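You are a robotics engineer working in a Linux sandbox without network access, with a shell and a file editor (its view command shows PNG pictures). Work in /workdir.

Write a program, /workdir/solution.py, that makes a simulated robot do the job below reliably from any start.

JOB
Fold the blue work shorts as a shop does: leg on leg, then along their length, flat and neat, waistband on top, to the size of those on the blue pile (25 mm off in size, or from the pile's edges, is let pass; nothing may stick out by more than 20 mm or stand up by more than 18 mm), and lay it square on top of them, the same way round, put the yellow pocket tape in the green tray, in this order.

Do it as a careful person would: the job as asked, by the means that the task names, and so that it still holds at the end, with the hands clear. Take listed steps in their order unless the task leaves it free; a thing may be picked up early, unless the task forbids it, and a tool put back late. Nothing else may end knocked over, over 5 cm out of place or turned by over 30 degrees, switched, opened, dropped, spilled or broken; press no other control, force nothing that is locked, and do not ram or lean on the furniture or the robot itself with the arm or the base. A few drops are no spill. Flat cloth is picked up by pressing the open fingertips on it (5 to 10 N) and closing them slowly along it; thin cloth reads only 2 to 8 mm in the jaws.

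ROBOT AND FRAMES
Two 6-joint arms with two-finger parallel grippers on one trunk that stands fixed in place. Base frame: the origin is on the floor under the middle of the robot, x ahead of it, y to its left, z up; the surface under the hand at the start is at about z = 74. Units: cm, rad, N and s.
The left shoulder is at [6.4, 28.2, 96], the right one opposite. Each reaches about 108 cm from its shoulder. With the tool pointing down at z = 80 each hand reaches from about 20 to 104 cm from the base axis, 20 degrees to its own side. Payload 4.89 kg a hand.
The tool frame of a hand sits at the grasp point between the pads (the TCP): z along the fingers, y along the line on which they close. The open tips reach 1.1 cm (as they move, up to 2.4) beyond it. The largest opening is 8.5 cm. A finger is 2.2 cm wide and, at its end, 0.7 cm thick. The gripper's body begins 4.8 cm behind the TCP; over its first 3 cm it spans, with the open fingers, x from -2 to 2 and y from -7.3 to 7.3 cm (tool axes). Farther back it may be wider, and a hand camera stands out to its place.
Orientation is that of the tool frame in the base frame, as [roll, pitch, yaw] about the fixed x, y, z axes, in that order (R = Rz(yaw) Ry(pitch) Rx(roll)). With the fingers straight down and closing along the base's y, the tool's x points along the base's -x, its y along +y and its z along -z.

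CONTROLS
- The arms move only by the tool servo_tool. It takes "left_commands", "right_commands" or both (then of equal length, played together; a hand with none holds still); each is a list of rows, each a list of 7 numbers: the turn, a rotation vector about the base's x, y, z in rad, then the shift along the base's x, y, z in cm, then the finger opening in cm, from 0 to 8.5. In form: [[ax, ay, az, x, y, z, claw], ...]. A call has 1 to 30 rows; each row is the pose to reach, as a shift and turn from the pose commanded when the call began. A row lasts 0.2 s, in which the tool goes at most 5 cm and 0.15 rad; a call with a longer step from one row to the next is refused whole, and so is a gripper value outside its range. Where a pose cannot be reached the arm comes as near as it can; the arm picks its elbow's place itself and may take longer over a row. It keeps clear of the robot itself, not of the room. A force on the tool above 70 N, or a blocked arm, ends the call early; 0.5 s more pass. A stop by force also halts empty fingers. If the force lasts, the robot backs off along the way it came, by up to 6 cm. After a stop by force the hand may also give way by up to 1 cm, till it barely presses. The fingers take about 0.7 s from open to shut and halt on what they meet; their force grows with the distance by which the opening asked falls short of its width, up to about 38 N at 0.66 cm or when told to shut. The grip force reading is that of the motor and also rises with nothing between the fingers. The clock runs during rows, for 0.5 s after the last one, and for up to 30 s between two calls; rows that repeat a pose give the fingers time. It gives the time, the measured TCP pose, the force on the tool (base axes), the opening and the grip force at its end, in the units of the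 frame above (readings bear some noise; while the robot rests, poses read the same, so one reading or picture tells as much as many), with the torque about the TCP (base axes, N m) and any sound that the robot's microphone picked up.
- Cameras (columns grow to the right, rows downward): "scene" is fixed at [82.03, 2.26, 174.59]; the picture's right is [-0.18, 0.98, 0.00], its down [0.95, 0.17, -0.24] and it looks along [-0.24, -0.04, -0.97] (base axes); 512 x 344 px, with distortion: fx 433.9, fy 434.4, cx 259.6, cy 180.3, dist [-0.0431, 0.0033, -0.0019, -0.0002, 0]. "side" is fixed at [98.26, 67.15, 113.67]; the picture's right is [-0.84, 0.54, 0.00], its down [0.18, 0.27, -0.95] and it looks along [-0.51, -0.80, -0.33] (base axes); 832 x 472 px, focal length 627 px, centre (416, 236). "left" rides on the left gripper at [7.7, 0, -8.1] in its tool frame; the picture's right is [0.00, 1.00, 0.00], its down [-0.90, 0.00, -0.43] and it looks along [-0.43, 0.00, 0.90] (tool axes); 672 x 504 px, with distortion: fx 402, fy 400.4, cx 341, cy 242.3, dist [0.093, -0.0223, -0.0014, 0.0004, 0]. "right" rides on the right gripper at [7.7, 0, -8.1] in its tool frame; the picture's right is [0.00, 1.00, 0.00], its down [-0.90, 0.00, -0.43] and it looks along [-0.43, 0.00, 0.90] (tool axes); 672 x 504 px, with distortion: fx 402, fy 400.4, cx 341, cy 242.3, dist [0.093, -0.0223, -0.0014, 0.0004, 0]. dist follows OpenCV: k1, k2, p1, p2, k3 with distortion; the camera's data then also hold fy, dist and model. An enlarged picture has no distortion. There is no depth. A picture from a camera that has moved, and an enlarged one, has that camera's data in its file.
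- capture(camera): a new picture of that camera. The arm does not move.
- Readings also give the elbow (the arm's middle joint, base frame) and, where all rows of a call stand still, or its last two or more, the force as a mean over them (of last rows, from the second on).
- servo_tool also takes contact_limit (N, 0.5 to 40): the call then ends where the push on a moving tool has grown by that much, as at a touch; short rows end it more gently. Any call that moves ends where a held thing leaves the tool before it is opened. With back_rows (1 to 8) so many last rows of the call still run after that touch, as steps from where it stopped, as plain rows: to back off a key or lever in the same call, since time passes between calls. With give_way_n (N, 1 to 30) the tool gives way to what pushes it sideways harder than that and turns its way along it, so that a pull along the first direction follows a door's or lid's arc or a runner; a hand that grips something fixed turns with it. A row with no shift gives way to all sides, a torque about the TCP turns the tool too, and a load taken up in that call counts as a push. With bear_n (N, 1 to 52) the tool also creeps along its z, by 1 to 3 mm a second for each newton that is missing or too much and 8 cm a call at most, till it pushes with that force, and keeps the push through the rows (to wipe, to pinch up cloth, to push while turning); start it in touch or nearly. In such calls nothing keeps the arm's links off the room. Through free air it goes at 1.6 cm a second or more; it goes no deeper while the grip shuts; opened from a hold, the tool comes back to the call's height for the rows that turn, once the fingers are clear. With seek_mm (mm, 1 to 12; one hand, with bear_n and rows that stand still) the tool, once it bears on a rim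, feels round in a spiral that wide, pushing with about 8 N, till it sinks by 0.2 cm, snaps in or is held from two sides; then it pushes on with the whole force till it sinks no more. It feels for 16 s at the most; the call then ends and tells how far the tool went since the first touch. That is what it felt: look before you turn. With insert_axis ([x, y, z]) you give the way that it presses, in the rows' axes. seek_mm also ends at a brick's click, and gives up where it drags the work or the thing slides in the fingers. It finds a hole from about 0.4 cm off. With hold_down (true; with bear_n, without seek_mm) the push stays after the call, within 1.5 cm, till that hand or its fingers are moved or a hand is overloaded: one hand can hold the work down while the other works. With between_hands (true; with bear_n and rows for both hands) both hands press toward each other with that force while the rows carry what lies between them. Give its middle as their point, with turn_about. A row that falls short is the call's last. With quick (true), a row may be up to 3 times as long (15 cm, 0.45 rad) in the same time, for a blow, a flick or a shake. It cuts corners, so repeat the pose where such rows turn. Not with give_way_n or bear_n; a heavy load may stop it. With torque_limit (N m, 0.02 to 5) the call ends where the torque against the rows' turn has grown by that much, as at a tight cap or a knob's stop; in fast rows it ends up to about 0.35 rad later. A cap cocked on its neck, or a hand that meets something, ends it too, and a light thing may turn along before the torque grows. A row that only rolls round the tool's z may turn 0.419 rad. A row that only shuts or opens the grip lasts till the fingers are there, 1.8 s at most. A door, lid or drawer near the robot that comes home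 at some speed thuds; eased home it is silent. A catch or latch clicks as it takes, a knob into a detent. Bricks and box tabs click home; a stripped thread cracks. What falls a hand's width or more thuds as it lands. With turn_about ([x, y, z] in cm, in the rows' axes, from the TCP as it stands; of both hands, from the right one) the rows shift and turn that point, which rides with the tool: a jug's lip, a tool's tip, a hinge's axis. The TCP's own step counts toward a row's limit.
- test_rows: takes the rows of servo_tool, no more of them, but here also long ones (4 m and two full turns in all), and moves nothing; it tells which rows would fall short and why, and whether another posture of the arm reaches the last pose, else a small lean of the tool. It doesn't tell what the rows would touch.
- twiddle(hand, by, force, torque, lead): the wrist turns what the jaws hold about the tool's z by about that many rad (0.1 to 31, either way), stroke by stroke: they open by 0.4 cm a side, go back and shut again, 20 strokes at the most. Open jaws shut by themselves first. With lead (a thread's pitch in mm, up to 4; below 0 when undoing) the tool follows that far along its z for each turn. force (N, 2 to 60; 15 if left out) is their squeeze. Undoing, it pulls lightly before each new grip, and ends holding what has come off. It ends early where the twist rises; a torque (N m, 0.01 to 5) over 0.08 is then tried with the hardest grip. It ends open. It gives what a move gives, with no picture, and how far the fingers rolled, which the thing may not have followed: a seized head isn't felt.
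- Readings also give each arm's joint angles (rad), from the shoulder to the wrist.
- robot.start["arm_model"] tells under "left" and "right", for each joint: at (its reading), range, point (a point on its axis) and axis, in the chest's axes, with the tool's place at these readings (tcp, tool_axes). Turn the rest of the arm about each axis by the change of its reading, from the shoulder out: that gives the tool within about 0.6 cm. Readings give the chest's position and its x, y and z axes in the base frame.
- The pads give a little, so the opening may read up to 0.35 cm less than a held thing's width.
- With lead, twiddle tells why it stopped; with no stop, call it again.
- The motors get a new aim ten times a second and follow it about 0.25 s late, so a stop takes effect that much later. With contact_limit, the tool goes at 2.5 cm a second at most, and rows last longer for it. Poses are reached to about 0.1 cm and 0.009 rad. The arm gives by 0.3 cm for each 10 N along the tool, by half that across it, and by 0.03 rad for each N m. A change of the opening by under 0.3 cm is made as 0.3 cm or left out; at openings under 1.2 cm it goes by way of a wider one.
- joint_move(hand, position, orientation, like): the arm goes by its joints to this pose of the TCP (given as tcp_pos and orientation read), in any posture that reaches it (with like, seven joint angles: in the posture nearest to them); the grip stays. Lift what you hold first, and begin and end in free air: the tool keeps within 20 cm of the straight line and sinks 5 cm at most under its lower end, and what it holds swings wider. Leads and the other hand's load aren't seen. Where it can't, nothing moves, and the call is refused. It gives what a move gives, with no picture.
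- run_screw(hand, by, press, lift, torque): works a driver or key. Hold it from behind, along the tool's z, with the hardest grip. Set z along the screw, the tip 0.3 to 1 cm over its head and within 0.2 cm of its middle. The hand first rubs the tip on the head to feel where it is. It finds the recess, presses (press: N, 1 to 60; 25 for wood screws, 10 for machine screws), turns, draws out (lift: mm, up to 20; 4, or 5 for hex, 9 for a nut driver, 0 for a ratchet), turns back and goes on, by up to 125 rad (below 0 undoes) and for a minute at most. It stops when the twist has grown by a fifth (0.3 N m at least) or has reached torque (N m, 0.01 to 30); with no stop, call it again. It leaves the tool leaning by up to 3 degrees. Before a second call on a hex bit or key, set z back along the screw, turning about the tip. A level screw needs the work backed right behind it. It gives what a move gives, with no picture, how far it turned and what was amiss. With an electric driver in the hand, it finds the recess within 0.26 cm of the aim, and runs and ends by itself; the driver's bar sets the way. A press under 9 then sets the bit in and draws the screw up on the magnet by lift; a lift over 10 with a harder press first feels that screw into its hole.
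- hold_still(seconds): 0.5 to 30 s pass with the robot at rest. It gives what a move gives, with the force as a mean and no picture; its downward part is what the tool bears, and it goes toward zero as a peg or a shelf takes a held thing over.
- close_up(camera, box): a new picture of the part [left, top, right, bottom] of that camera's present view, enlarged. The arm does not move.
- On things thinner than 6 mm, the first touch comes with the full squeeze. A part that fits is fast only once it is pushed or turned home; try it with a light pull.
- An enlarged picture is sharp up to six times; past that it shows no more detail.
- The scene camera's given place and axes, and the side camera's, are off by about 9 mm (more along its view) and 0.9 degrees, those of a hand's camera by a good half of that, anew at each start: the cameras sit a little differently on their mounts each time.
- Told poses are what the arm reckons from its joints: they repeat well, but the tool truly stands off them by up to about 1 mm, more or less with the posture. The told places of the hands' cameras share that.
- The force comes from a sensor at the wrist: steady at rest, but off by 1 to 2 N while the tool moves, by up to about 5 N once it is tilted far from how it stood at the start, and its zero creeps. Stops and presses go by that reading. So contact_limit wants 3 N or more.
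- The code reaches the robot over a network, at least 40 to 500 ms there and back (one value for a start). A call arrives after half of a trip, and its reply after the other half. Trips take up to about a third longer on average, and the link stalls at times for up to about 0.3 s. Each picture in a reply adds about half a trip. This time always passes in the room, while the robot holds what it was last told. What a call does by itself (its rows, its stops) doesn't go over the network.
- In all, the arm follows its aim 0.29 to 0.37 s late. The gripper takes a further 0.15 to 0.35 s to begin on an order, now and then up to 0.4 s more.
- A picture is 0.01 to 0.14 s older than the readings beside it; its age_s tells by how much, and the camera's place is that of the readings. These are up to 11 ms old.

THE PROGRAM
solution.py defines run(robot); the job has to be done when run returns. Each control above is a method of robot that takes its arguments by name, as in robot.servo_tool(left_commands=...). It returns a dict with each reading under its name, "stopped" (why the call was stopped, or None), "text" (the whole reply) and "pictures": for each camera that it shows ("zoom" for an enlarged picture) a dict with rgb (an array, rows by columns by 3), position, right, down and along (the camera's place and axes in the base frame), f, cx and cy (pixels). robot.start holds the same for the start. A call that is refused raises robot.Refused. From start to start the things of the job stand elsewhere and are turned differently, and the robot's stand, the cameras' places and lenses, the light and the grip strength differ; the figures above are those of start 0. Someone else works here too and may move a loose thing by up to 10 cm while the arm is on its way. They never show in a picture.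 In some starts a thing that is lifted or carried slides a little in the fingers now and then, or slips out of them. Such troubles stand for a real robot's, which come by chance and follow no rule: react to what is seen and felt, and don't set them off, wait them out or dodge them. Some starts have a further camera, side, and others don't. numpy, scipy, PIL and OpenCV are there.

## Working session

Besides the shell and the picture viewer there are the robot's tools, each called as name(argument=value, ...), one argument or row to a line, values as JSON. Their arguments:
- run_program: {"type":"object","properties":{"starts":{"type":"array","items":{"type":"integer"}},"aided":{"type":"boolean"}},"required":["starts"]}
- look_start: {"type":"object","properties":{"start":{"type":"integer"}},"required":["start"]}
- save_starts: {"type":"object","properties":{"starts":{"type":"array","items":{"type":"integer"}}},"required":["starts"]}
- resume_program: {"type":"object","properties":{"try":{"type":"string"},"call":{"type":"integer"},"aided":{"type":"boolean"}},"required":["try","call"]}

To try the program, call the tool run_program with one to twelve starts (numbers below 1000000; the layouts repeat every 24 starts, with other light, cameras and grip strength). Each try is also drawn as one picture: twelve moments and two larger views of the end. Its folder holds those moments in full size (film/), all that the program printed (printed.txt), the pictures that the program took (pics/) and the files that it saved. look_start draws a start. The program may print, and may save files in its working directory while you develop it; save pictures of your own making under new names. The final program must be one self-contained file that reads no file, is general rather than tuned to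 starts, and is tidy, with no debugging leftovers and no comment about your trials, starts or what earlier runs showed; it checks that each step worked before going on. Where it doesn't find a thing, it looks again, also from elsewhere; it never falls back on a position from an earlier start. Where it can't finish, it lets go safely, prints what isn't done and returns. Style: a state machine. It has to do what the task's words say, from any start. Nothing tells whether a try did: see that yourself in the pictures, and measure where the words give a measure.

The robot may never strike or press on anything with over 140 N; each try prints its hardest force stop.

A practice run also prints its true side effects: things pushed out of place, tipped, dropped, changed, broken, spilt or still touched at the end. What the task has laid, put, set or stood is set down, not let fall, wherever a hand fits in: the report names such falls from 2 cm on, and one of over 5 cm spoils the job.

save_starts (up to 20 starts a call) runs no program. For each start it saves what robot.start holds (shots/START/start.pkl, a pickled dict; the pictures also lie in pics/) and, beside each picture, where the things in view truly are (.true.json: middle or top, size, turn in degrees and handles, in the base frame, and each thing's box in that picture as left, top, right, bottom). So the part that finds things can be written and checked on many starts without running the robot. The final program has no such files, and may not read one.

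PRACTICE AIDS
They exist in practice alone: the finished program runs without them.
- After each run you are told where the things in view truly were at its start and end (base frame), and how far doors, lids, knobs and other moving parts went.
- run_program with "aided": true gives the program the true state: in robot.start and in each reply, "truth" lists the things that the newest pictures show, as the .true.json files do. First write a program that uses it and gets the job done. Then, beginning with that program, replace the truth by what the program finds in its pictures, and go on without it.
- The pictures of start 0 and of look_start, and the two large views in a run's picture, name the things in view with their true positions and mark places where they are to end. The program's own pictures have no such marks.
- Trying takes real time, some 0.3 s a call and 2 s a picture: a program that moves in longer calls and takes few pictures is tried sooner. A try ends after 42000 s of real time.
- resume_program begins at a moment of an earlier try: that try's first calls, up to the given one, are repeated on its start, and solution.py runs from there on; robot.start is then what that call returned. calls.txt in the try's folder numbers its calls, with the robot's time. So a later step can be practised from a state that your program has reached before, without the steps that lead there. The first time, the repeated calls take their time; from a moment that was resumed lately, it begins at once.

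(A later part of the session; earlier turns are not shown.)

```bash
cd /workdir; cat dev/job.py
```

```text
# ---------------------------------------------------------------- the table

class Scene:
    """What is known of the table and of the things on it, and where there is room."""

    def __init__(self, arm):
        self.arm = arm
        self.table = self.pile = self.tray = self.tape = None

    def take_stock(self, pics):
        """Tells whether the pictures show all the things."""
        self.pile = find_pile(pics, self.table)
        self.tray = first(find_tray(pic, self.table) for pic in pics[::-1])
        self.tape = first(find_tape(pic, self.table) for pic in pics[::-1])
        return all((self.pile, self.tray, self.tape))

    def pile_mask(self):
        return Grid.fill(self.pile.place(PILE_OUTLINE))

    def tray_mask(self):
        return Grid.fill(self.tray.place(TRAY_OUTLINE))

    def shorts(self, pics):
        views = [TopView(pic, TABLE_Z + 0.7, self.table.mask) for pic in pics]
        cloth = cloth_in(views) & (self.table.clearance(Grid.XY) > -0.5) & ~Grid.morph(self.pile_mask(), cv2.MORPH_DILATE, 2.0)
        parts = Grid.blobs(Grid.morph(Grid.morph(cloth, cv2.MORPH_CLOSE, 0.5), cv2.MORPH_OPEN, 0.5), 100.0)
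        return Shorts(views, parts[0]) if parts else None

    def parking_place(self, shorts):
        """Free table within both hands' reach, as far to the pile's side as can be."""
        places = Grid.XY[::2, ::2].reshape(-1, 2)
        free = (self.table.clearance(places) > 5.0) & (Grid.outside(self.pile_mask() | self.tray_mask())(places) > 7.0)
        free &= (shorts.outside(places) > 8.0) & ((places - self.tray.origin) @ self.table.across > 0.0)
        for arm in self.arm.values():
            free &= np.linalg.norm(places - arm.base[:2], axis=1) < 89.0
        return places[free][np.argmin(places[free] @ (self.table.across + 0.5 * self.table.inward))] if free.any() else None

    def best_frame(self, yaws, lies, sweeps, reaches, liking):
        """The frame in which cloth lies on free table, sweeps over no thing and is within the hands' reach."""
        origins = Grid.XY[::8, ::8].reshape(-1, 2)
        origins = origins[(self.table.clearance(origins) > 2.0) & (origins[:, 0] < 106.0)]
        pile = Grid.morph(self.pile_mask(), cv2.MORPH_DILATE, 2.5)
        loose = Grid.morph(self.tray_mask(), cv2.MORPH_DILATE, 2.5) | (np.linalg.norm(Grid.XY - self.tape.origin, axis=2) < 6.0)
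        taken, fragile = (self.table.clearance(Grid.XY) < 1.0) + 3.0 * (pile | loose), np.where(loose, 1.0, 0.1 * pile)
        best = (np.inf,)
        for yaw in yaws:
            frame = Frame((0.0, 0.0), yaw)
            cost = liking(origins, yaw) + 400.0 * Grid.read(fragile, origins[:, None] + frame.place(sweeps)).mean(1)
            for points, weight in lies:
                cost += weight * Grid.read(taken, origins[:, None] + frame.place(points)).mean(1)
            for hand, point, limit, weight in reaches:
                over = np.linalg.norm(origins + frame.place(point) - self.arm[hand].base[:2], axis=1) - limit
                cost += weight * (np.maximum(over, 0.0) + 0.08 * np.maximum(over + 10.0, 0.0))
            best = min(best, (cost.min(), yaw, *origins[np.argmin(cost)]))
        return Frame(best[2:], best[1])

    def place_to_spread(self):
        """At the middle of the edge that the hands hold, with the cloth ahead of it."""
        shape = patch((0.0, 38.0), (-28.0, 28.0), 9)
        ends = [(h, (ahead, -26.0 * SIDE[h]), limit, weight) for h in HANDS for ahead, limit, weight in ((0.0, 93.0, 3.0), (41.0, 99.0, 0.4))]
        return self.best_frame(self.table.yaw + np.arange(-15.0, 46.0, 15.0), [(shape, 150.0), (patch((-2.5, 0.0), (-26.0, 26.0), 4), 40.0)],
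                               shape, ends, lambda o, yaw: 0.05 * (abs(yaw) + np.abs(o[:, 1])) + 0.3 * np.maximum(44.0 - o[:, 0], 0.0))

    def place_to_open_out(self):
        """At the middle of the waist, with the legs towards the robot."""
        return self.best_frame(np.arange(-45.0, 21.0, 5.0), [(patch((-33.0, 1.0), (-22.0, 22.0)), 200.0), (patch((-45.0, -33.0), (-22.0, 22.0)), 6.0)],
                               patch((-70.0, 1.0), (-25.0, 25.0), 14),
                               [("left", (0.0, -16.0), 101.0, 3.0), ("right", (0.0, 16.0), 103.0, 3.0), ("right", (-26.0, 0.0), 92.0, 3.0)],
                               lambda o, yaw: 0.1 * abs(yaw - 5.0) + 0.15 * np.maximum(80.0 - o[:, 0], 0.0))

    def place_to_double(self, waist_hand, droop):
        """At the waist's end of the fold, with the waist's hand on its own side of the other."""
        shape, side = along_outline(HALF_SHORTS, 3.0), SIDE[waist_hand]
        return self.best_frame(side * np.arange(5.0, 56.0, 5.0), [(patch((-32.0, -22.0), (0.0, 29.0), 6), 300.0), (shape, 60.0)],
                               np.vstack([shape + trail * direction(90.0 + droop) for trail in (0.0, 8.0, 16.0)]),
                               [(waist_hand, (0.0, 0.0), 100.0, 3.0), (OTHER[waist_hand], (-SEAM, 2.0), 97.0, 3.0), ("right", (-27.0, 25.0), 94.0, 3.0)],
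                               lambda o, yaw: 0.15 * abs(side * yaw - 20.0) + 0.15 * np.maximum(80.0 - o[:, 0], 0.0))


# ---------------------------------------------------------------- handling

Pinch = namedtuple("Pinch", "cost yaw pose")


class Hands:
    """The handling steps that the job is made of."""

    CLEAR_Z = TABLE_Z + 14.0
    NEAREST = 34.0
    LEAST_GAP = -3.5

    def __init__(self, body):
        self.body, self.arm = body, body.arm
        self.twist = {h: -90.0 for h in HANDS}

    def above(self, hand, pose, height):
        """The pose raised, and drawn in as far as the reach asks."""
        pos = pose.pos + height * UP
        inward = at(unit((self.arm[hand].base - pos)[:2]), 0.0)
        for _ in range(12):
            if not self.arm[hand].reaches(pos, pose.rot):
                pos = pos + inward
        return pose._replace(pos=pos)

    def travel(self, goals, move=None):
        """Free hands go to the goals clear of the table; an idle hand makes way."""
        move = move or self.body.move()
        for idle in set(HANDS) - set(goals) - set(self.holding()):
            if self.body.gap({**goals, idle: move.end(idle)}) < 8.0:
                goals = {**goals, idle: Pose(np.array([44.0, 46.0 * SIDE[idle], 116.0]), DOWN, WIDE)}
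        ends = {h: move.end(h) for h in HANDS}
        apart = np.array([0.0, 7.0 if self.body.gap(ends) < 2.0 else 0.0, 0.0])
        low = {h: self.above(h, ends[h]._replace(pos=ends[h].pos + SIDE[h] * apart), self.CLEAR_Z - ends[h].pos[2])
               for h in goals if ends[h].pos[2] < self.CLEAR_Z - 2.0}
        if low:
            move.to(low, step=6.0)
        wound = {h: Pose(None, turn(move.end(h).rot[:, 2], -self.arm[h].roll(move.end(h))) @ move.end(h).rot) for h, goal in goals.items()
                 if abs(self.arm[h].roll(goal) - self.arm[h].roll(move.end(h))) > 140.0}
        return (move.to(wound, step=12.0) if wound else move).to(goals, step=10.0)

    def look(self, goals):
        self.travel(goals).wait(goals, 1).run()
        return [self.body.capture(hand) for hand in goals]

    def look_at(self, places, distance):
        """Pictures of a place for each hand, taken together where the arms leave each other room."""
        goals = {h: self.body.viewpoint(h, xy, distance) for h, xy in places.items()}
        if len(goals) == 2 and self.body.gap(goals) < 0.0:
            return [self.look({h: goal})[0] for h, goal in goals.items()]
        return self.look(goals)

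    def look_over(self, centre, distance):
        return self.look({h: self.body.viewpoint(h, centre + (0.0, 15.0 * SIDE[h]), distance, 0.0) for h in HANDS})

    # -- the tape

    def tape_pose(self, hand, xy, yaw, z):
        """Fingers round the tape, closing across the heading yaw."""
        arm, pos = self.arm[hand], at(xy, z)
        yaw = arm.azimuth(pos) + wrap(yaw - arm.azimuth(pos), 180.0)
        return first(Pose(pos, rot) for rot in (tool(yaw, tilt, arm.azimuth(pos)) for tilt in range(0, 31, 5)) if arm.reaches(pos, rot))

    def take_tape(self, hand, xy, yaw):
        pose = self.tape_pose(hand, xy, yaw, TAPE_GRIP_Z)
        if not pose:
            raise Trouble("the tape is out of reach")
        self.travel({hand: self.above(hand, pose, 9.0)._replace(grip=WIDE)}).to({hand: self.above(hand, pose, 4.5)}, step=3.0).run()
        self.body.move().to({hand: pose}, step=1.0).run(contact_limit=8.0)
        self.body.move().to({hand: Pose(grip=3.8)}).run()
        self.check_tape(hand)

    def has_tape(self, hand):
        return self.body.aim[hand].grip == 3.8 and self.body.opening(hand) > 4.3

    def check_tape(self, hand):
        if not self.has_tape(hand):
            raise Trouble("the tape is not in the fingers")

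    def carry_tape(self, hand, corners_of_way, yaw, things):
        """Carries the tape just over the table, rising only over the things in its way."""
        way = [self.body.pos(hand)[:2], *corners_of_way]
        route = np.vstack([line_between(p, q, 4.0)[1:] for p, q in zip(way, way[1:])])
        heights = np.clip(9.0 - Grid.outside(things)(np.vstack([way[:1], route])), 1.4, 10.0)
        move = self.body.move().shift([hand], heights[0] * UP, step=3.0)
        for xy, height in zip(route, heights[1:]):
            pose = self.tape_pose(hand, xy, yaw, TAPE_GRIP_Z + height)
            if not pose:
                raise Trouble("the tape's way is out of reach")
            move.to({hand: pose}, step=6.0)
        return move

    def set_tape_down(self, hand):
        """Lowers the tape till it touches, then opens."""
        drop = self.body.pos(hand)[2] - TAPE_GRIP_Z
        self.body.move().shift([hand], -(drop + 0.1) * UP, step=0.6).play(contact_limit=4.0)
        self.body.move().shift([hand], 0.1 * UP, grip=self.body.opening(hand) + 1.4).wait([hand], 3).shift([hand], 6.0 * UP, step=3.0).run()

    # -- pinching cloth

    def pinch_options(self, hand, xy, yaw, slack=0, height=0.0, opening=4.5, leans=(0,)):
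        """Open fingertips on the cloth at xy, closing across the heading yaw or nearly so."""
        arm, options = self.arm[hand], []
        azimuth, reach = arm.azimuth(xy), FINGERTIP - 0.017 * opening ** 2
        for change, least in product(range(-slack, slack + 1, 15), leans):
            turned = azimuth + wrap(yaw + change - azimuth, 180.0)
            for tilt in range(least, 51, 5):
                sin, cos = np.sin(np.radians(tilt)), np.cos(np.radians(tilt))
                pose = Pose(at(xy - (reach - 1.0) * sin * direction(turned), TABLE_Z + height + 0.6 + reach * cos + 0.9 * abs(sin)),
                            tool(turned, tilt), opening)
                if arm.reaches(pose.pos, pose.rot):
                    options.append(Pinch(abs(tilt) + 0.4 * abs(change), turned, pose))
                    break
        return sorted(options, key=lambda option: option.cost)

    def pinch_pair(self, places, **manner):
        """The most upright pinches at two places and headings that leave room between the arms, with their cost."""
        options = [self.pinch_options(h, *places[h], **manner)[:5] for h in HANDS]
        rated = [(self.body.gap({"left": left.pose, "right": right.pose}), left, right) for left, right in product(*options)]
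        return min(((left.cost + right.cost + 8.0 * max(-gap, 0.0), {"left": left, "right": right})
                    for gap, left, right in rated if gap > self.LEAST_GAP), key=lambda r: r[0], default=(np.inf, None))

    def note_twist(self, pinches):
        """Notes how the pinching hands stand to the line between both hands."""
        left, right = (pinches[h].pose.tip if h in pinches else self.tips()[h] for h in HANDS)
        self.twist.update({h: pinch.yaw - heading(left - right) for h, pinch in pinches.items()})

    def pinch(self, pinches, ease=0.0):
        """Pinches the cloth up; if a hand misses, the pinching hands let go again."""
        poses = {h: pinch.pose for h, pinch in pinches.items()}
        self.note_twist(pinches)
        move = self.travel({h: self.above(h, pose, 11.0) for h, pose in poses.items()})
        move.to({h: self.above(h, pose, 2.5) for h, pose in poses.items()}, step=4.3).to(poses, rows=2).run()
        self.body.move().wait(poses, 3).wait(poses, 6, grip=0.0).wait(poses, 3).run(bear_n=7.0)
        middle = np.mean([pose.pos for pose in poses.values()], axis=0)
        self.body.move().to({h: self.above(h, pose._replace(pos=pose.pos + ease * unit(middle - pose.pos), grip=0.0), 4.0)
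                             for h, pose in poses.items()}, step=2.0).run()
        if not set(poses) <= set(self.holding()):
            self.let_go(self.body.move().to({h: Pose(pose.pos + 0.5 * UP) for h, pose in poses.items()}), poses).run()
            raise Trouble("a pinch missed the cloth")

    def holding(self):
        return [h for h in HANDS if self.body.aim[h].grip == 0.0 and self.body.opening(h) > 0.09]

    def check_holds(self, hands=HANDS):
        if not set(hands) <= set(self.holding()):
            raise Trouble("the cloth slipped out")

    def let_go(self, move, hands, opening=3.0):
        """Opens, and draws the fingers back along themselves."""
        move.wait(hands, 2, grip=opening).wait(hands, 3)
        return move.to({h: Pose(move.end(h).pos - 5.0 * move.end(h).rot[:, 2]) for h in hands}, step=2.5)

    # -- carrying cloth

    def tips(self):
        return {h: Pose(self.body.pos(h), self.body.rot(h)).tip for h in HANDS}

    def span(self):
        return dist(*self.tips().values())

    def held_at(self, hand, tip, yaw, lean=np.eye(3)):
        """The pose of a hand that holds cloth, turned with it as far as the wrist allows."""
        azimuth = self.arm[hand].azimuth(tip)
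        return self.arm[hand].leaning(tip, lean @ tool(azimuth + np.clip(wrap(yaw - azimuth), -145.0, 145.0)))

    def pair(self, tips, roll=0.0):
        """Both hands with their fingertips there and rolled ahead round the line between them, or None if out of reach."""
        line, found = unit(tips["left"] - tips["right"]), None
        slope = np.degrees(np.arcsin(line[2]))
        for apart in range(0, 31, 6):
            poses = {h: self.held_at(h, tips[h], heading(line) + self.twist[h],
                                     turn(-line, roll) @ turn(np.cross(line, UP), slope - SIDE[h] * apart)) for h in HANDS}
            if not all(poses.values()):
                break
            found = poses
            if self.body.gap(poses) > -1.5:
                break
        return found

    def abreast(self, frame, ahead, span, height, roll=0.0):
        return self.pair({h: at(frame.place((ahead, -SIDE[h] * span / 2)), TABLE_Z + height) for h in HANDS}, roll)

    def lift(self, move, height):
        """Raises both hands' fingertips straight up."""
        return move.to({h: self.arm[h].leaning(move.end(h).tip + height * UP, move.end(h).rot) or self.above(h, move.end(h), height) for h in HANDS})

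    def carry(self, move, goals, step=5.0):
        """Takes both hands to the goals with an easy start and stop, keeping the cloth between them taut."""
< truncated lines 271-453 >
...e)[0], self.scene.table)
            if tray:
                self.scene.tray = tray
                return tray
        raise Trouble("the tray is not in view")

    # -- the tape

    def hand_for(self, *places):
        """The hand that reaches all the places best."""
        return min(HANDS, key=lambda h: max(dist(place, self.body.arm[h].base[:2]) for place in places))

    def drop_tape(self):
        for hand in filter(self.hands.has_tape, HANDS):
            self.hands.set_tape_down(hand)

    def park_tape(self):
        """Moves the tape to the tray's side, out of the way of the shorts."""
        scene = self.scene
        self.drop_tape()
        place = scene.parking_place(self.shorts)
        if place is None or dist(place, scene.tape.origin) < 4.0 or self.visits[State.PARK_TAPE] > 4:
            return State.INSPECT
        hand = self.hand_for(scene.tape.origin, place)
        start = self.see_tape(hand)
        bend = mix(start + ((place - start) @ scene.table.inward) * scene.table.inward, place, 0.25)
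        self.hands.take_tape(hand, start, scene.table.yaw)
        way = [bend, place] if scene.table.clearance(bend) > 4.0 else [place]
        self.hands.carry_tape(hand, way, scene.table.yaw, scene.pile_mask() | scene.tray_mask() | self.shorts.mask).run()
        self.hands.check_tape(hand)
        self.hands.set_tape_down(hand)
        scene.tape = Frame(place, 0.0)
        return State.INSPECT

    def stow_tape(self):
        scene = self.scene
        self.drop_tape()
        hand = self.hand_for(scene.tape.origin, scene.tray.origin)
        tray = self.see_tray(hand)
        self.hands.take_tape(hand, self.see_tape(hand), tray.yaw + 90.0)
        tray = scene.tray
        move = self.body.move().shift([hand], 4.2 * UP, step=2.5)
        goal = self.hands.tape_pose(hand, tray.origin, tray.yaw + 90.0, TAPE_GRIP_Z + 4.2)
        if not goal:
            raise Trouble("the tray is out of reach")
        move.to({hand: goal}, smooth=True).run()
        self.hands.check_tape(hand)
        self.hands.set_tape_down(hand)
        scene.tape = tray
        return State.CHECK_TAPE

    def check_tape(self):
        hand = self.hand_for(self.scene.tray.origin)
        along, across = np.abs(self.scene.tray.local(self.see_tape(hand)))
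        if along > 4.5 or across > 1.8:
            return State.STOW_TAPE
        self.undone.remove("put the tape in the tray")
        return State.DONE

    # -- opening the shorts out

    def inspect(self):
        """Looks at how the shorts lie and chooses the next step."""
        table = self.scene.table
        for distance in (60.0, 66.0, 72.0):
            self.shorts = self.scene.shorts(self.hands.look_over(self.where, distance))
            self.where = self.shorts.middle if self.shorts else table.middle + 15.0 * table.across
            if self.shorts and self.shorts.all_in_view(table):
                break
        if not self.shorts:
            raise Trouble("the shorts are not in view")
        self.waist = self.shorts.waist()
        if self.waist and self.waist.seam and (self.DIRECT and not self.visits[State.LEG_ON_LEG] or self.laid is None):
            band, crotch = self.waist.seam
            self.seam = Frame(band, heading(band - crotch)).place([(2.6, 0.0), (2.4 - dist(band, crotch), 0.0)])
            return State.LEG_ON_LEG
        if self.waist:
            return State.OPEN_OUT
        return State.REGRIP if self.shorts.area > 900.0 else State.LIFT_HEAP

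    def lift_heap(self):
        """One hand lifts the heap by a corner at its near side."""
        mask, inward = self.shorts.mask, self.scene.table.inward
        line = Grid.outline(mask)
        nearest = line[np.argmin(line @ inward)]
        found = sorted(corners(mask, 5.0), key=lambda c: c[2] + 3.0 * c[0] @ inward) + [(nearest, inward_at(mask, nearest), 180.0)]
        options = [{hand: pinch} for tip, way, _ in found for hand in HANDS
                   for pinch in self.hands.pinch_options(hand, tip + 3.0 * way, heading(way), 45)[:1] if hand == "left" or tip[1] < -20.0]
        if not options:
            raise Trouble("the shorts are out of reach")
        self.hands.pinch(options[(self.visits[State.LIFT_HEAP] - 1) % len(options)])
        return State.TAKE_TAIL

    def take_tail(self):
        """The holding hand trails the shorts across the table, and the other pinches their far end."""
        hands = self.hands
        holder = first(hands.holding())
        if not holder:
            return State.INSPECT
        taker, side, frame = OTHER[holder], SIDE[holder], self.scene.place_to_spread()
        self.where = frame.place((16.0, 0.0))
        move = hands.travel({taker: Pose(np.array([44.0, -46.0 * side, 116.0]), DOWN, WIDE)}) if hands.tips()[taker][1] * side > -35.0 else self.body.move()
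        tip = hands.tips()[holder]
        for place, height, step in ((tip, max(tip[2] - TABLE_Z, 33.6), 6.0), (frame.place((16.0, 22.0 * side)), 61.8, 6.0), (frame.place((16.0, -25.0 * side)), 24.6, 5.0)):
            hands.follow(move, [{holder: hands.held_at(holder, at(place, TABLE_Z + height), frame.yaw)}], step).wait([holder], 2 * (height > 60.0))
        for along, height in ((10.0, 24.6), (-8.0, 12.0)):
            hands.follow(move, [{holder: hands.held_at(holder, at(frame.place((16.0, -25.0 * side)), TABLE_Z + height), frame.yaw)}])
            hands.travel({taker: self.body.viewpoint(taker, frame.place((16.0, along * side)), 48.0)}, move).wait([taker], 1).run()
            hands.check_holds([holder])
            tail, move = self.scene.shorts([self.body.capture(taker)]), self.body.move()
            if tail:
                break
        else:
            raise Trouble("the end of the shorts is not in view")
        line = Grid.outline(tail.mask)
        end = line[np.argmax(frame.local(line) @ (-0.42, 0.91 * side))]
        way = inward_at(tail.mask, end)
        pinch = first(hands.pinch_options(taker, end + (3.0 if self.visits[State.TAKE_TAIL] % 2 else 4.0) * way, heading(way), 45))
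        if not pinch:
            raise Trouble("the end of the shorts is out of reach")
        hands.pinch({taker: pinch})
        hands.twist = {holder: -90.0, taker: pinch.yaw - frame.yaw - 90.0}
        return State.SPREAD

    def regrip(self):
        """Takes two corners that are likely to bring the waistband into the open."""
        shorts, laid, options = self.shorts, self.laid, []
        by_the_legs = laid is not None and shorts.outside(mix(*laid, 0.5)) > 2.5
        for one, two in combinations(corners(shorts.mask, 3.0), 2):
            apart, sharp = dist(one[0], two[0]), -0.08 * (one[2] + two[2])
            fresh = [50.0 if laid is None else min(dist(corner[0], held) for held in laid) for corner in (one, two)]
            if apart < 22.0 or max(fresh) < 7.0:
                continue
            merit = sharp + (100.0 + min(fresh) if by_the_legs and apart < WAIST + 3.0 and min(fresh) > 20.0 else apart)
            for pair in ((one, two), (two, one)):
                cost, pinches = self.hands.pinch_pair({h: (tip + 3.0 * way, heading(way)) for h, (tip, way, _) in zip(HANDS, pair)}, slack=30)
                if pinches:
                    options.append((merit - 0.05 * cost - 0.03 * abs(wrap(heading(pair[0][0] - pair[1][0]) - 90.0)), pinches))
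        if not options:
            return State.LIFT_HEAP
        self.hands.pinch(max(options, key=lambda option: option[0])[1], ease=1.0)
        return State.SPREAD

    def spread(self):
        """Both hands stretch the shorts, swing them out and draw them back onto the table."""
        hands, height, frame = self.hands, self.SPREAD_HEIGHT, self.scene.place_to_spread()
        self.where = frame.place((16.0, 0.0))

        def farthest(span):
            return first(ahead for ahead in np.arange(height + 5.0, -20.0, -1.0) if hands.abreast(frame, ahead + 2.0, span, height)) or 0.0

        hands.follow(self.body.move(), [hands.abreast(frame, farthest(68.0) - 22.0, min(hands.span(), 56.0), height, 25.0)], 6.0).run()
        span = hands.tighten(70.0) - 1.5
        move = hands.follow(self.body.move(), [hands.abreast(frame, farthest(span), span, height, 25.0)], 7.5)
        hands.follow(move, [hands.abreast(frame, 3.0, span, 3.1)], 5.5)
        hands.follow(move, [hands.abreast(frame, 0.0, span, 0.7)], 2.0)
        self.laid = [move.end(h).tip[:2] for h in HANDS]
        self.release_flat(move)
        return State.INSPECT

    def release_flat(self, move):
        self.hands.let_go(move, HANDS, 5.0).run()

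    def open_out(self):
        """Both hands take the waistband and draw the shorts out flat, legs trailing."""
        hands = self.hands
        places = [(point + 1.0 * outward, heading(outward) + 90.0) for point, outward in self.waist.grips]
        _, pinches = min((hands.pinch_pair(dict(zip(HANDS, order)), slack=30) for order in (places, places[::-1])), key=lambda r: r[0])
        if not pinches:
            return State.REGRIP
        hands.pinch(pinches, ease=1.3)
        frame = self.scene.place_to_open_out()
        self.where, self.laid = frame.place((-22.0, 0.0)), None

        def path(span):
            return hands.longest_drape({h: at(frame.place((0.0, -SIDE[h] * span / 2)), TABLE_Z + 0.7) for h in HANDS}, frame.yaw, LENGTH, 64.0)

        hands.carry(hands.lift(self.body.move(), 12.0), first(path(min(hands.span(), 28.0)) or []), 6.0).run()
        self.release_flat(hands.follow(self.body.move(), path(hands.tighten(WAIST + 2.0) - 0.8)))
        return State.INSPECT

    # -- folding

    def leg_on_leg(self):
        """Lifted by both ends of the centre seam the shorts hang leg on leg, and are laid down so."""
        hands, (top, crotch) = self.hands, self.seam
        yaw, span = heading(top - crotch), dist(top, crotch) + 0.3
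        options = [(*hands.pinch_pair({h: (top, yaw), OTHER[h]: (crotch, yaw)}, leans=(-20, -10, 0, 10, 20)), h) for h in HANDS]
        for _, pinches, waist_hand in sorted((option for option in options if option[1]), key=lambda option: option[0]):
            frame = self.scene.place_to_double(waist_hand, self.DROOP)
            ends = {waist_hand: at(frame.place((-3.2, 2.0)), TABLE_Z + 1.5), OTHER[waist_hand]: at(frame.place((-3.2 - span, 2.0)), TABLE_Z + 1.5)}
            hands.note_twist(pinches)
            path = hands.longest_drape(ends, frame.yaw + 90.0 - self.DROOP, 38.0, 50.0, 45.0 * SIDE[waist_hand])
            if path:
                break
        else:
            return State.OPEN_OUT if self.waist else State.INSPECT
        hands.pinch(pinches)
        self.doubled, self.where, self.laid = frame, frame.place((-23.0, 14.0)), [end[:2] for end in ends.values()]
        hands.carry(hands.lift(self.body.move(), 18.0), path[0]).wait(HANDS, 2).run()
        hands.check_holds()
        hands.let_go(hands.follow(self.body.move(), path[1:]), HANDS, 2.6).run()
        return State.CHECK_LEGS

    def check_legs(self):
        scene = self.scene
        pics = self.hands.look_at({"left": self.where, "right": scene.pile.place(PILE_SIZE / 2)}, 54.0)
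        scene.pile = find_pile(pics[1:], scene.table) or find_pile(pics, scene.table) or scene.pile
        self.shorts = scene.shorts(pics[:1])
        if not self.shorts:
            return State.INSPECT
        self.doubled = self.shorts.doubled(self.doubled)
        shape = self.doubled.place(HALF_SHORTS)
        if self.shorts.covers(shape, scene.table, 2.5) > 0.97 and self.shorts.beyond(shape) < 3.5:
            return State.FOLD
        if self.shorts.covers(shape, scene.table, 2.5) > 0.75 and self.visits[State.LEG_ON_LEG] % 2:
            self.seam, self.waist = self.doubled.place([(-3.2, 2.4), (2.4 - RISE, 2.4)]), None
            return State.LEG_ON_LEG
        return State.INSPECT

    def fold(self):
        """Lifted by both ends of the line across them, the doubled shorts hang folded along their length."""
        frame = self.doubled
        width = 10.0 + self.shorts.edge(frame.place((-self.FOLD_AT, 10.0)), frame.b, 25.0)
        _, pinches = self.hands.pinch_pair({h: (frame.place((-self.FOLD_AT, b)), frame.yaw + 90.0) for h, b in zip(HANDS, (self.INSET, width - self.INSET))},
                                           height=0.3, opening=6.0, leans=(-20, -10, 0, 10, 20))
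        if not pinches:
            self.seam, self.waist = frame.place([(-3.2, 2.4), (2.4 - RISE, 2.4)]), None
            return State.LEG_ON_LEG
        self.hands.pinch(pinches)
        return State.STACK

    def over_pile(self, ahead, height, span, roll=0.0, lead=0.0):
        """Both hands hold the fold that far over the pile, the right one ahead by lead."""
        pile = self.scene.pile
        places = (ahead, self.INSET + 0.4), (ahead + lead, self.INSET + 0.4 + np.sqrt(span ** 2 - lead ** 2))
        return self.hands.pair({h: at(pile.place(ab), PILE_TOP + height) for h, ab in zip(HANDS, places)}, roll)

    def stack(self):
        """The hanging shorts touch the pile's far edge with their waistband and are drawn down onto it."""
        hands, span = self.hands, self.hands.span()
        reach = self.reach_over_pile(span)
        stride = float(np.clip(1.3 * (30.0 - reach), 0.0, 14.0))
        self.wind_up(hands.lift(self.body.move(), 22.0), reach, span, stride).run()
        hands.check_holds()
        self.swing(reach, span, stride, 1.0).run()
        hands.let_go(self.draw_down(reach, span), HANDS, 2.6).run()
        return State.CHECK_STACK

    def reach_over_pile(self, span):
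        reach = first(a for a in np.arange(30.0, 5.0, -1.0) if self.over_pile(a + 0.5, self.HANG, span) and self.over_pile(a + 0.5, 16.0, span))
        if not reach:
            raise Trouble("the pile is out of reach")
        return reach

    def wind_up(self, move, reach, span, stride):
        back = at(-2.0 * stride * self.scene.pile.a, 0.0)
        start = {h: pose._replace(pos=pose.pos + back) for h, pose in self.over_pile(reach, self.HANG, span).items()}
        return self.hands.carry(move, start, 4.0).wait(HANDS, 4)

    def swing(self, reach, span, stride, dip):
        """Where the hands do not reach the far edge, a short swing takes the waistband there."""
        move = self.body.move().to(self.over_pile(reach, self.HANG, span), step=14.5, rows=2).shift(HANDS, -dip * UP, step=14.5)
        return move.to(self.over_pile(reach, 20.0, span), step=10.0).wait(HANDS, 3)

    def draw_down(self, reach, span):
        path = [self.over_pile(mix(2.5, min(reach, 24.0), s), mix(2.3, 16.0 if reach < 22.0 else 19.0, s), span, 50.0 * (1.0 - s)) for s in np.linspace(1.0, 0.0, 8)]
        return self.hands.follow(self.body.move(), path + [self.over_pile(2.5, 1.3, span, 50.0)], 5.0)

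    def check_stack(self):
        self.hands.look_at({"right": self.scene.pile.place(PILE_SIZE / 2)}, 46.0)
        self.undone.pop(0)
        return State.STOW_TAPE


def run(robot):
    Job(robot).run()
```

```bash
cd /workdir; sed -n 350,402p dev/core.py; echo -----------; sed -n 266,458p dev/job.py
```

```text
    def fill(cls, polygon):
        return cv2.fillPoly(np.zeros(cls.SHAPE, np.uint8), [cls.cells(polygon)], 1).astype(bool)

    @classmethod
    def read(cls, image, xy):
        c = cls.cells(xy)
        return image[np.clip(c[..., 1], 0, cls.SHAPE[0] - 1), np.clip(c[..., 0], 0, cls.SHAPE[1] - 1)]

    @classmethod
    def sample(cls, image, xy):
        cells = (np.reshape(xy, (-1, 2)) - cls.ORIGIN) / cls.CELL
        return map_coordinates(image, cells.T[::-1], order=1, mode="nearest").reshape(np.shape(xy)[:-1])

    @classmethod
    def morph(cls, mask, operation, radius):
        size = 2 * int(round(radius / cls.CELL)) + 1
        disc = cv2.getStructuringElement(cv2.MORPH_ELLIPSE, (size, size))
        return cv2.morphologyEx(mask.astype(np.uint8), operation, disc).astype(bool)

    @classmethod
    def depth(cls, mask):
        """How far each cell lies inside the mask."""
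        return cls.CELL * cv2.distanceTransform(mask.astype(np.uint8), cv2.DIST_L2, 5)

    @classmethod
    def outside(cls, mask):
        """A function that gives how far points lie outside the mask; inside, it is below zero."""
        field = cls.depth(~mask) - cls.depth(mask)
        return lambda xy: cls.sample(field, xy)

    @classmethod
    def area(cls, mask):
        return float(mask.sum()) * cls.CELL ** 2

    @classmethod
    def blobs(cls, mask, least):
        """Connected parts of at least that area, the largest first, with their holes filled."""
        found, _ = cv2.findContours(mask.astype(np.uint8), cv2.RETR_EXTERNAL, cv2.CHAIN_APPROX_SIMPLE)
        found = sorted((c for c in found if cv2.contourArea(c) * cls.CELL ** 2 >= least), key=cv2.contourArea, reverse=True)
        return [cv2.fillPoly(np.zeros(cls.SHAPE, np.uint8), [c], 1).astype(bool) for c in found]

    @classmethod
    def outline(cls, mask):
        found, _ = cv2.findContours(mask.astype(np.uint8), cv2.RETR_EXTERNAL, cv2.CHAIN_APPROX_NONE)
        return cls.ORIGIN + cls.CELL * max(found, key=cv2.contourArea)[:, 0]


class TopView:
    """A picture laid onto a level plane, with its colours taken relative to the table's."""

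    def __init__(self, pic, z=TABLE_Z, table=None):
        pixels, depth = project(pic, np.dstack([Grid.XY, np.full(Grid.SHAPE, z)]))
        rgb = cv2.remap(pic["rgb"], pixels, None, cv2.INTER_LINEAR)
-----------
        """Raises both hands' fingertips straight up."""
        return move.to({h: self.arm[h].leaning(move.end(h).tip + height * UP, move.end(h).rot) or self.above(h, move.end(h), height) for h in HANDS})

    def carry(self, move, goals, step=5.0):
        """Takes both hands to the goals with an easy start and stop, keeping the cloth between them taut."""
        if not goals:
            raise Trouble("the arms cannot hold the cloth there")
        starts = {h: move.end(h) for h in HANDS}
        spins = {h: Rotation.from_matrix(goals[h].rot @ starts[h].rot.T).as_rotvec() for h in HANDS}
        middles = [(p["left"].tip + p["right"].tip) / 2 for p in (starts, goals)]
        lines = [p["left"].tip - p["right"].tip for p in (starts, goals)]
        rows = max(max(dist(starts[h].tip, goals[h].tip) / step, np.linalg.norm(spins[h]) / (0.035 * step)) for h in HANDS)
        for s in np.linspace(0.0, 1.0, int(1.5 * rows) + 3)[1:-1]:
            s = s * s * (3 - 2 * s)
            half = unit(mix(*lines, s)) * mix(*np.linalg.norm(lines, axis=1), s) / 2
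            poses = {h: self.arm[h].leaning(mix(*middles, s) + SIDE[h] * half, Rotation.from_rotvec(s * spins[h]).as_matrix() @ starts[h].rot)
                     for h in HANDS}
            if all(poses.values()):
                move.to(poses, step=12.0)
        return move.to(goals, step=12.0)

    def tighten(self, most):
        """Draws the hands apart till the cloth is taut; returns the span."""
        self.check_holds()
        tips = self.tips()
        half = unit(tips["left"] - tips["right"]) * max(most - self.span(), 1.0) / 2
        self.body.move().to({h: Pose(self.body.pos(h) + SIDE[h] * half) for h in HANDS}, step=1.0).play(contact_limit=4.0)
        self.check_holds()
        return self.span()

    def drape(self, ends, drag, depth, run, roll=0.0):
        """Poses that lay hanging cloth down by drawing it along the heading drag till the fingertips are at ends."""
        way = at(direction(drag), 0.0)
        lead = {h: ends[h] @ way - min(end @ way for end in ends.values()) for h in HANDS}
        most, path = max(lead.values()), []
        for left in np.linspace(1.0, 0.0, int(np.hypot(depth + most, run + most) / 4.6) + 2):
            rise = {h: max(left * (depth + most) - most + lead[h], 0.0) for h in HANDS}
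            path.append(self.pair({h: ends[h] + (rise[h] + 1.5) * UP - (rise[h] + left * (run - depth)) * way for h in HANDS},
                                  roll * max(1.0 - 3.0 * left, 0.0)))
        return path + [self.pair(ends, roll)]

    def longest_drape(self, ends, drag, depth, longest, roll=0.0):
        """The drape with the longest run that the arms can make."""
        for run, share in product(np.arange(longest, depth / 2, -3.0), (1.0, 0.5)):
            path = self.drape(ends, drag, depth, run, share * roll)
            if all(path) and all(p.tip[0] > self.NEAREST for p in path[0].values()) and min(map(self.body.gap, path[::-2])) > self.LEAST_GAP:
                return path
        return None

    def follow(self, move, path, step=7.0):
        if not (path and all(path)):
            raise Trouble("the arms cannot lay the cloth there")
        for poses in path:
            move.to(poses, step=step)
        return move


# ---------------------------------------------------------------- the job

class State(Enum):
    SURVEY = auto()
    CALIBRATE = auto()
    PARK_TAPE = auto()
    INSPECT = auto()
    LIFT_HEAP = auto()
    TAKE_TAIL = auto()
    REGRIP = auto()
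    SPREAD = auto()
    OPEN_OUT = auto()
    LEG_ON_LEG = auto()
    CHECK_LEGS = auto()
    FOLD = auto()
    STACK = auto()
    CHECK_STACK = auto()
    STOW_TAPE = auto()
    CHECK_TAPE = auto()
    DONE = auto()
    GIVE_UP = auto()


class Job:
    """The state machine: each state is the method of its name and returns the next state."""

    MOST_VISITS = 8
    LOOKOUTS = ((46.0, 27.0, 128.0, 0.0, -12.0), (58.0, 27.0, 134.0, 0.0, 18.0), (50.0, 48.0, 130.0, 25.0, 10.0), (72.0, 20.0, 130.0, 0.0, 25.0))
    SPREAD_HEIGHT = 41.0
    DROOP = 36.0
    FOLD_AT = 26.8
    INSET = 2.5
    HANG = 29.5
    DIRECT = True

    def __init__(self, robot):
        self.body = Body(robot)
        self.hands = Hands(self.body)
        self.scene = Scene(self.body.arm)
        self.visits = Counter()
        self.undone = ["fold the shorts and lay them on the pile", "put the tape in the tray"]
        self.overview = []
        self.where = self.shorts = self.waist = self.seam = self.laid = self.doubled = None

    def run(self):
        state = State.SURVEY
        while state not in (State.DONE, State.GIVE_UP):
            self.visits[state] += 1
            try:
                state = self.step(state) if self.visits[state] <= self.MOST_VISITS else State.GIVE_UP
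            except (Trouble, self.body.robot.Refused) as trouble:
                print(f"{state.name}: {trouble}")
                state = self.after_trouble(state)
        if state is State.GIVE_UP:
            self.put_down()
        for task in self.undone:
            print("Not done:", task)

    def step(self, state):
        return getattr(self, state.name.lower())()

    def after_trouble(self, state):
        held = self.hands.holding()
        if held:
            return State.SPREAD if len(held) == 2 else State.TAKE_TAIL
        if state in (State.SURVEY, State.CALIBRATE, State.PARK_TAPE, State.STOW_TAPE, State.CHECK_TAPE, State.CHECK_STACK):
            return state
        return State.CHECK_LEGS if state is State.FOLD else State.INSPECT

    def put_down(self):
        """Sets down whatever the hands hold and raises them."""
        try:
            self.drop_tape()
            held = self.hands.holding()
            if held:
                self.body.move().to({h: Pose(at(self.body.pos(h), TABLE_Z + 8.0)) for h in held}, step=2.0).play(contact_limit=6.0)
                self.hands.let_go(self.body.move(), held).play()
            self.hands.travel({h: Pose(np.array([46.0, 30.0 * SIDE[h], 115.0]), DOWN, WIDE) for h in HANDS}).play()
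        except (Trouble, self.body.robot.Refused) as trouble:
            print("While letting go:", trouble)

    # -- finding the things

    def survey(self):
        pics = []
        for x, y, z, yaw, tilt in self.LOOKOUTS:
            pics += self.hands.look({h: Pose(np.array([x, SIDE[h] * y, z]), tool(SIDE[h] * yaw, tilt), WIDE) for h in HANDS})
            if len(pics) > 2:
                self.scene.table = Table([TopView(pic) for pic in pics])
                self.shorts = self.scene.take_stock(pics) and self.scene.shorts(pics)
                if self.shorts:
                    self.overview, self.where = pics, self.shorts.middle
                    return State.CALIBRATE
        raise Trouble("not all the things are in view")

    def calibrate(self):
        """Each hand's camera sights one thing from several sides, which tells how it sits on its mount."""
        scene = self.scene
        things = sorted([(scene.tape, find_tape, TAPE_LABEL_Z), (scene.tray, find_tray, TRAY_MIDDLE_Z)], key=lambda t: -t[0].origin[1])
        marks, pics = dict(zip(HANDS, things)), []
        for distance, swing in ((50.0, -55.0), (32.0, 55.0)):
            goals = {h: self.body.viewpoint(h, mark.origin, distance, self.body.arm[h].azimuth(mark.origin) + SIDE[h] * swing)
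                     for h, (mark, _, _) in marks.items()}
            pics += self.hands.look(goals) if self.body.gap(goals) > 0.0 else [self.hands.look({h: goals[h]})[0] for h in HANDS]
        pics, errors = self.overview + pics, {}
        for hand, (_, find, z) in marks.items():
            seen = [(pic, find(pic, scene.table)) for pic in pics if pic["camera"] == hand]
            if seen[-1][1] and seen[-2][1]:
                error, miss = mounting_error([(pic, at(mark.origin, z)) for pic, mark in seen if mark])
                errors.update({hand: error} if miss < 0.5 else {})
        if len(errors) < 2 and self.visits[State.CALIBRATE] < 3:
            return State.SURVEY
        self.body.mounting.update(errors)
        pics = [remounted(pic, self.body.mounting[pic["camera"]]) for pic in pics]
        return State.PARK_TAPE if scene.take_stock(pics) else State.SURVEY

    def see_tape(self, hand):
        """Looks for the tape from close by, then from farther off, then all over the table."""
        table = self.scene.table
        for place, distance in ((self.scene.tape.origin, 34.0), (self.scene.tape.origin, 60.0),
                                (table.middle + 25.0 * table.across, 70.0), (table.middle - 25.0 * table.across, 70.0)):
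            pic, = self.hands.look_at({hand: place}, distance)
            tape = find_tape(pic, table)
            if tape:
                self.scene.tape, self.scene.tray = tape, find_tray(pic, table) or self.scene.tray
                return tape.origin
        raise Trouble("the tape is not in view")

    def see_tray(self, hand):
        for distance in (36.0, 62.0):
            tray = find_tray(self.hands.look_at({hand: self.scene.tray.origin}, distance)[0], self.scene.table)
            if tray:
                self.scene.tray = tray
                return tray
        raise Trouble("the tray is not in view")
```

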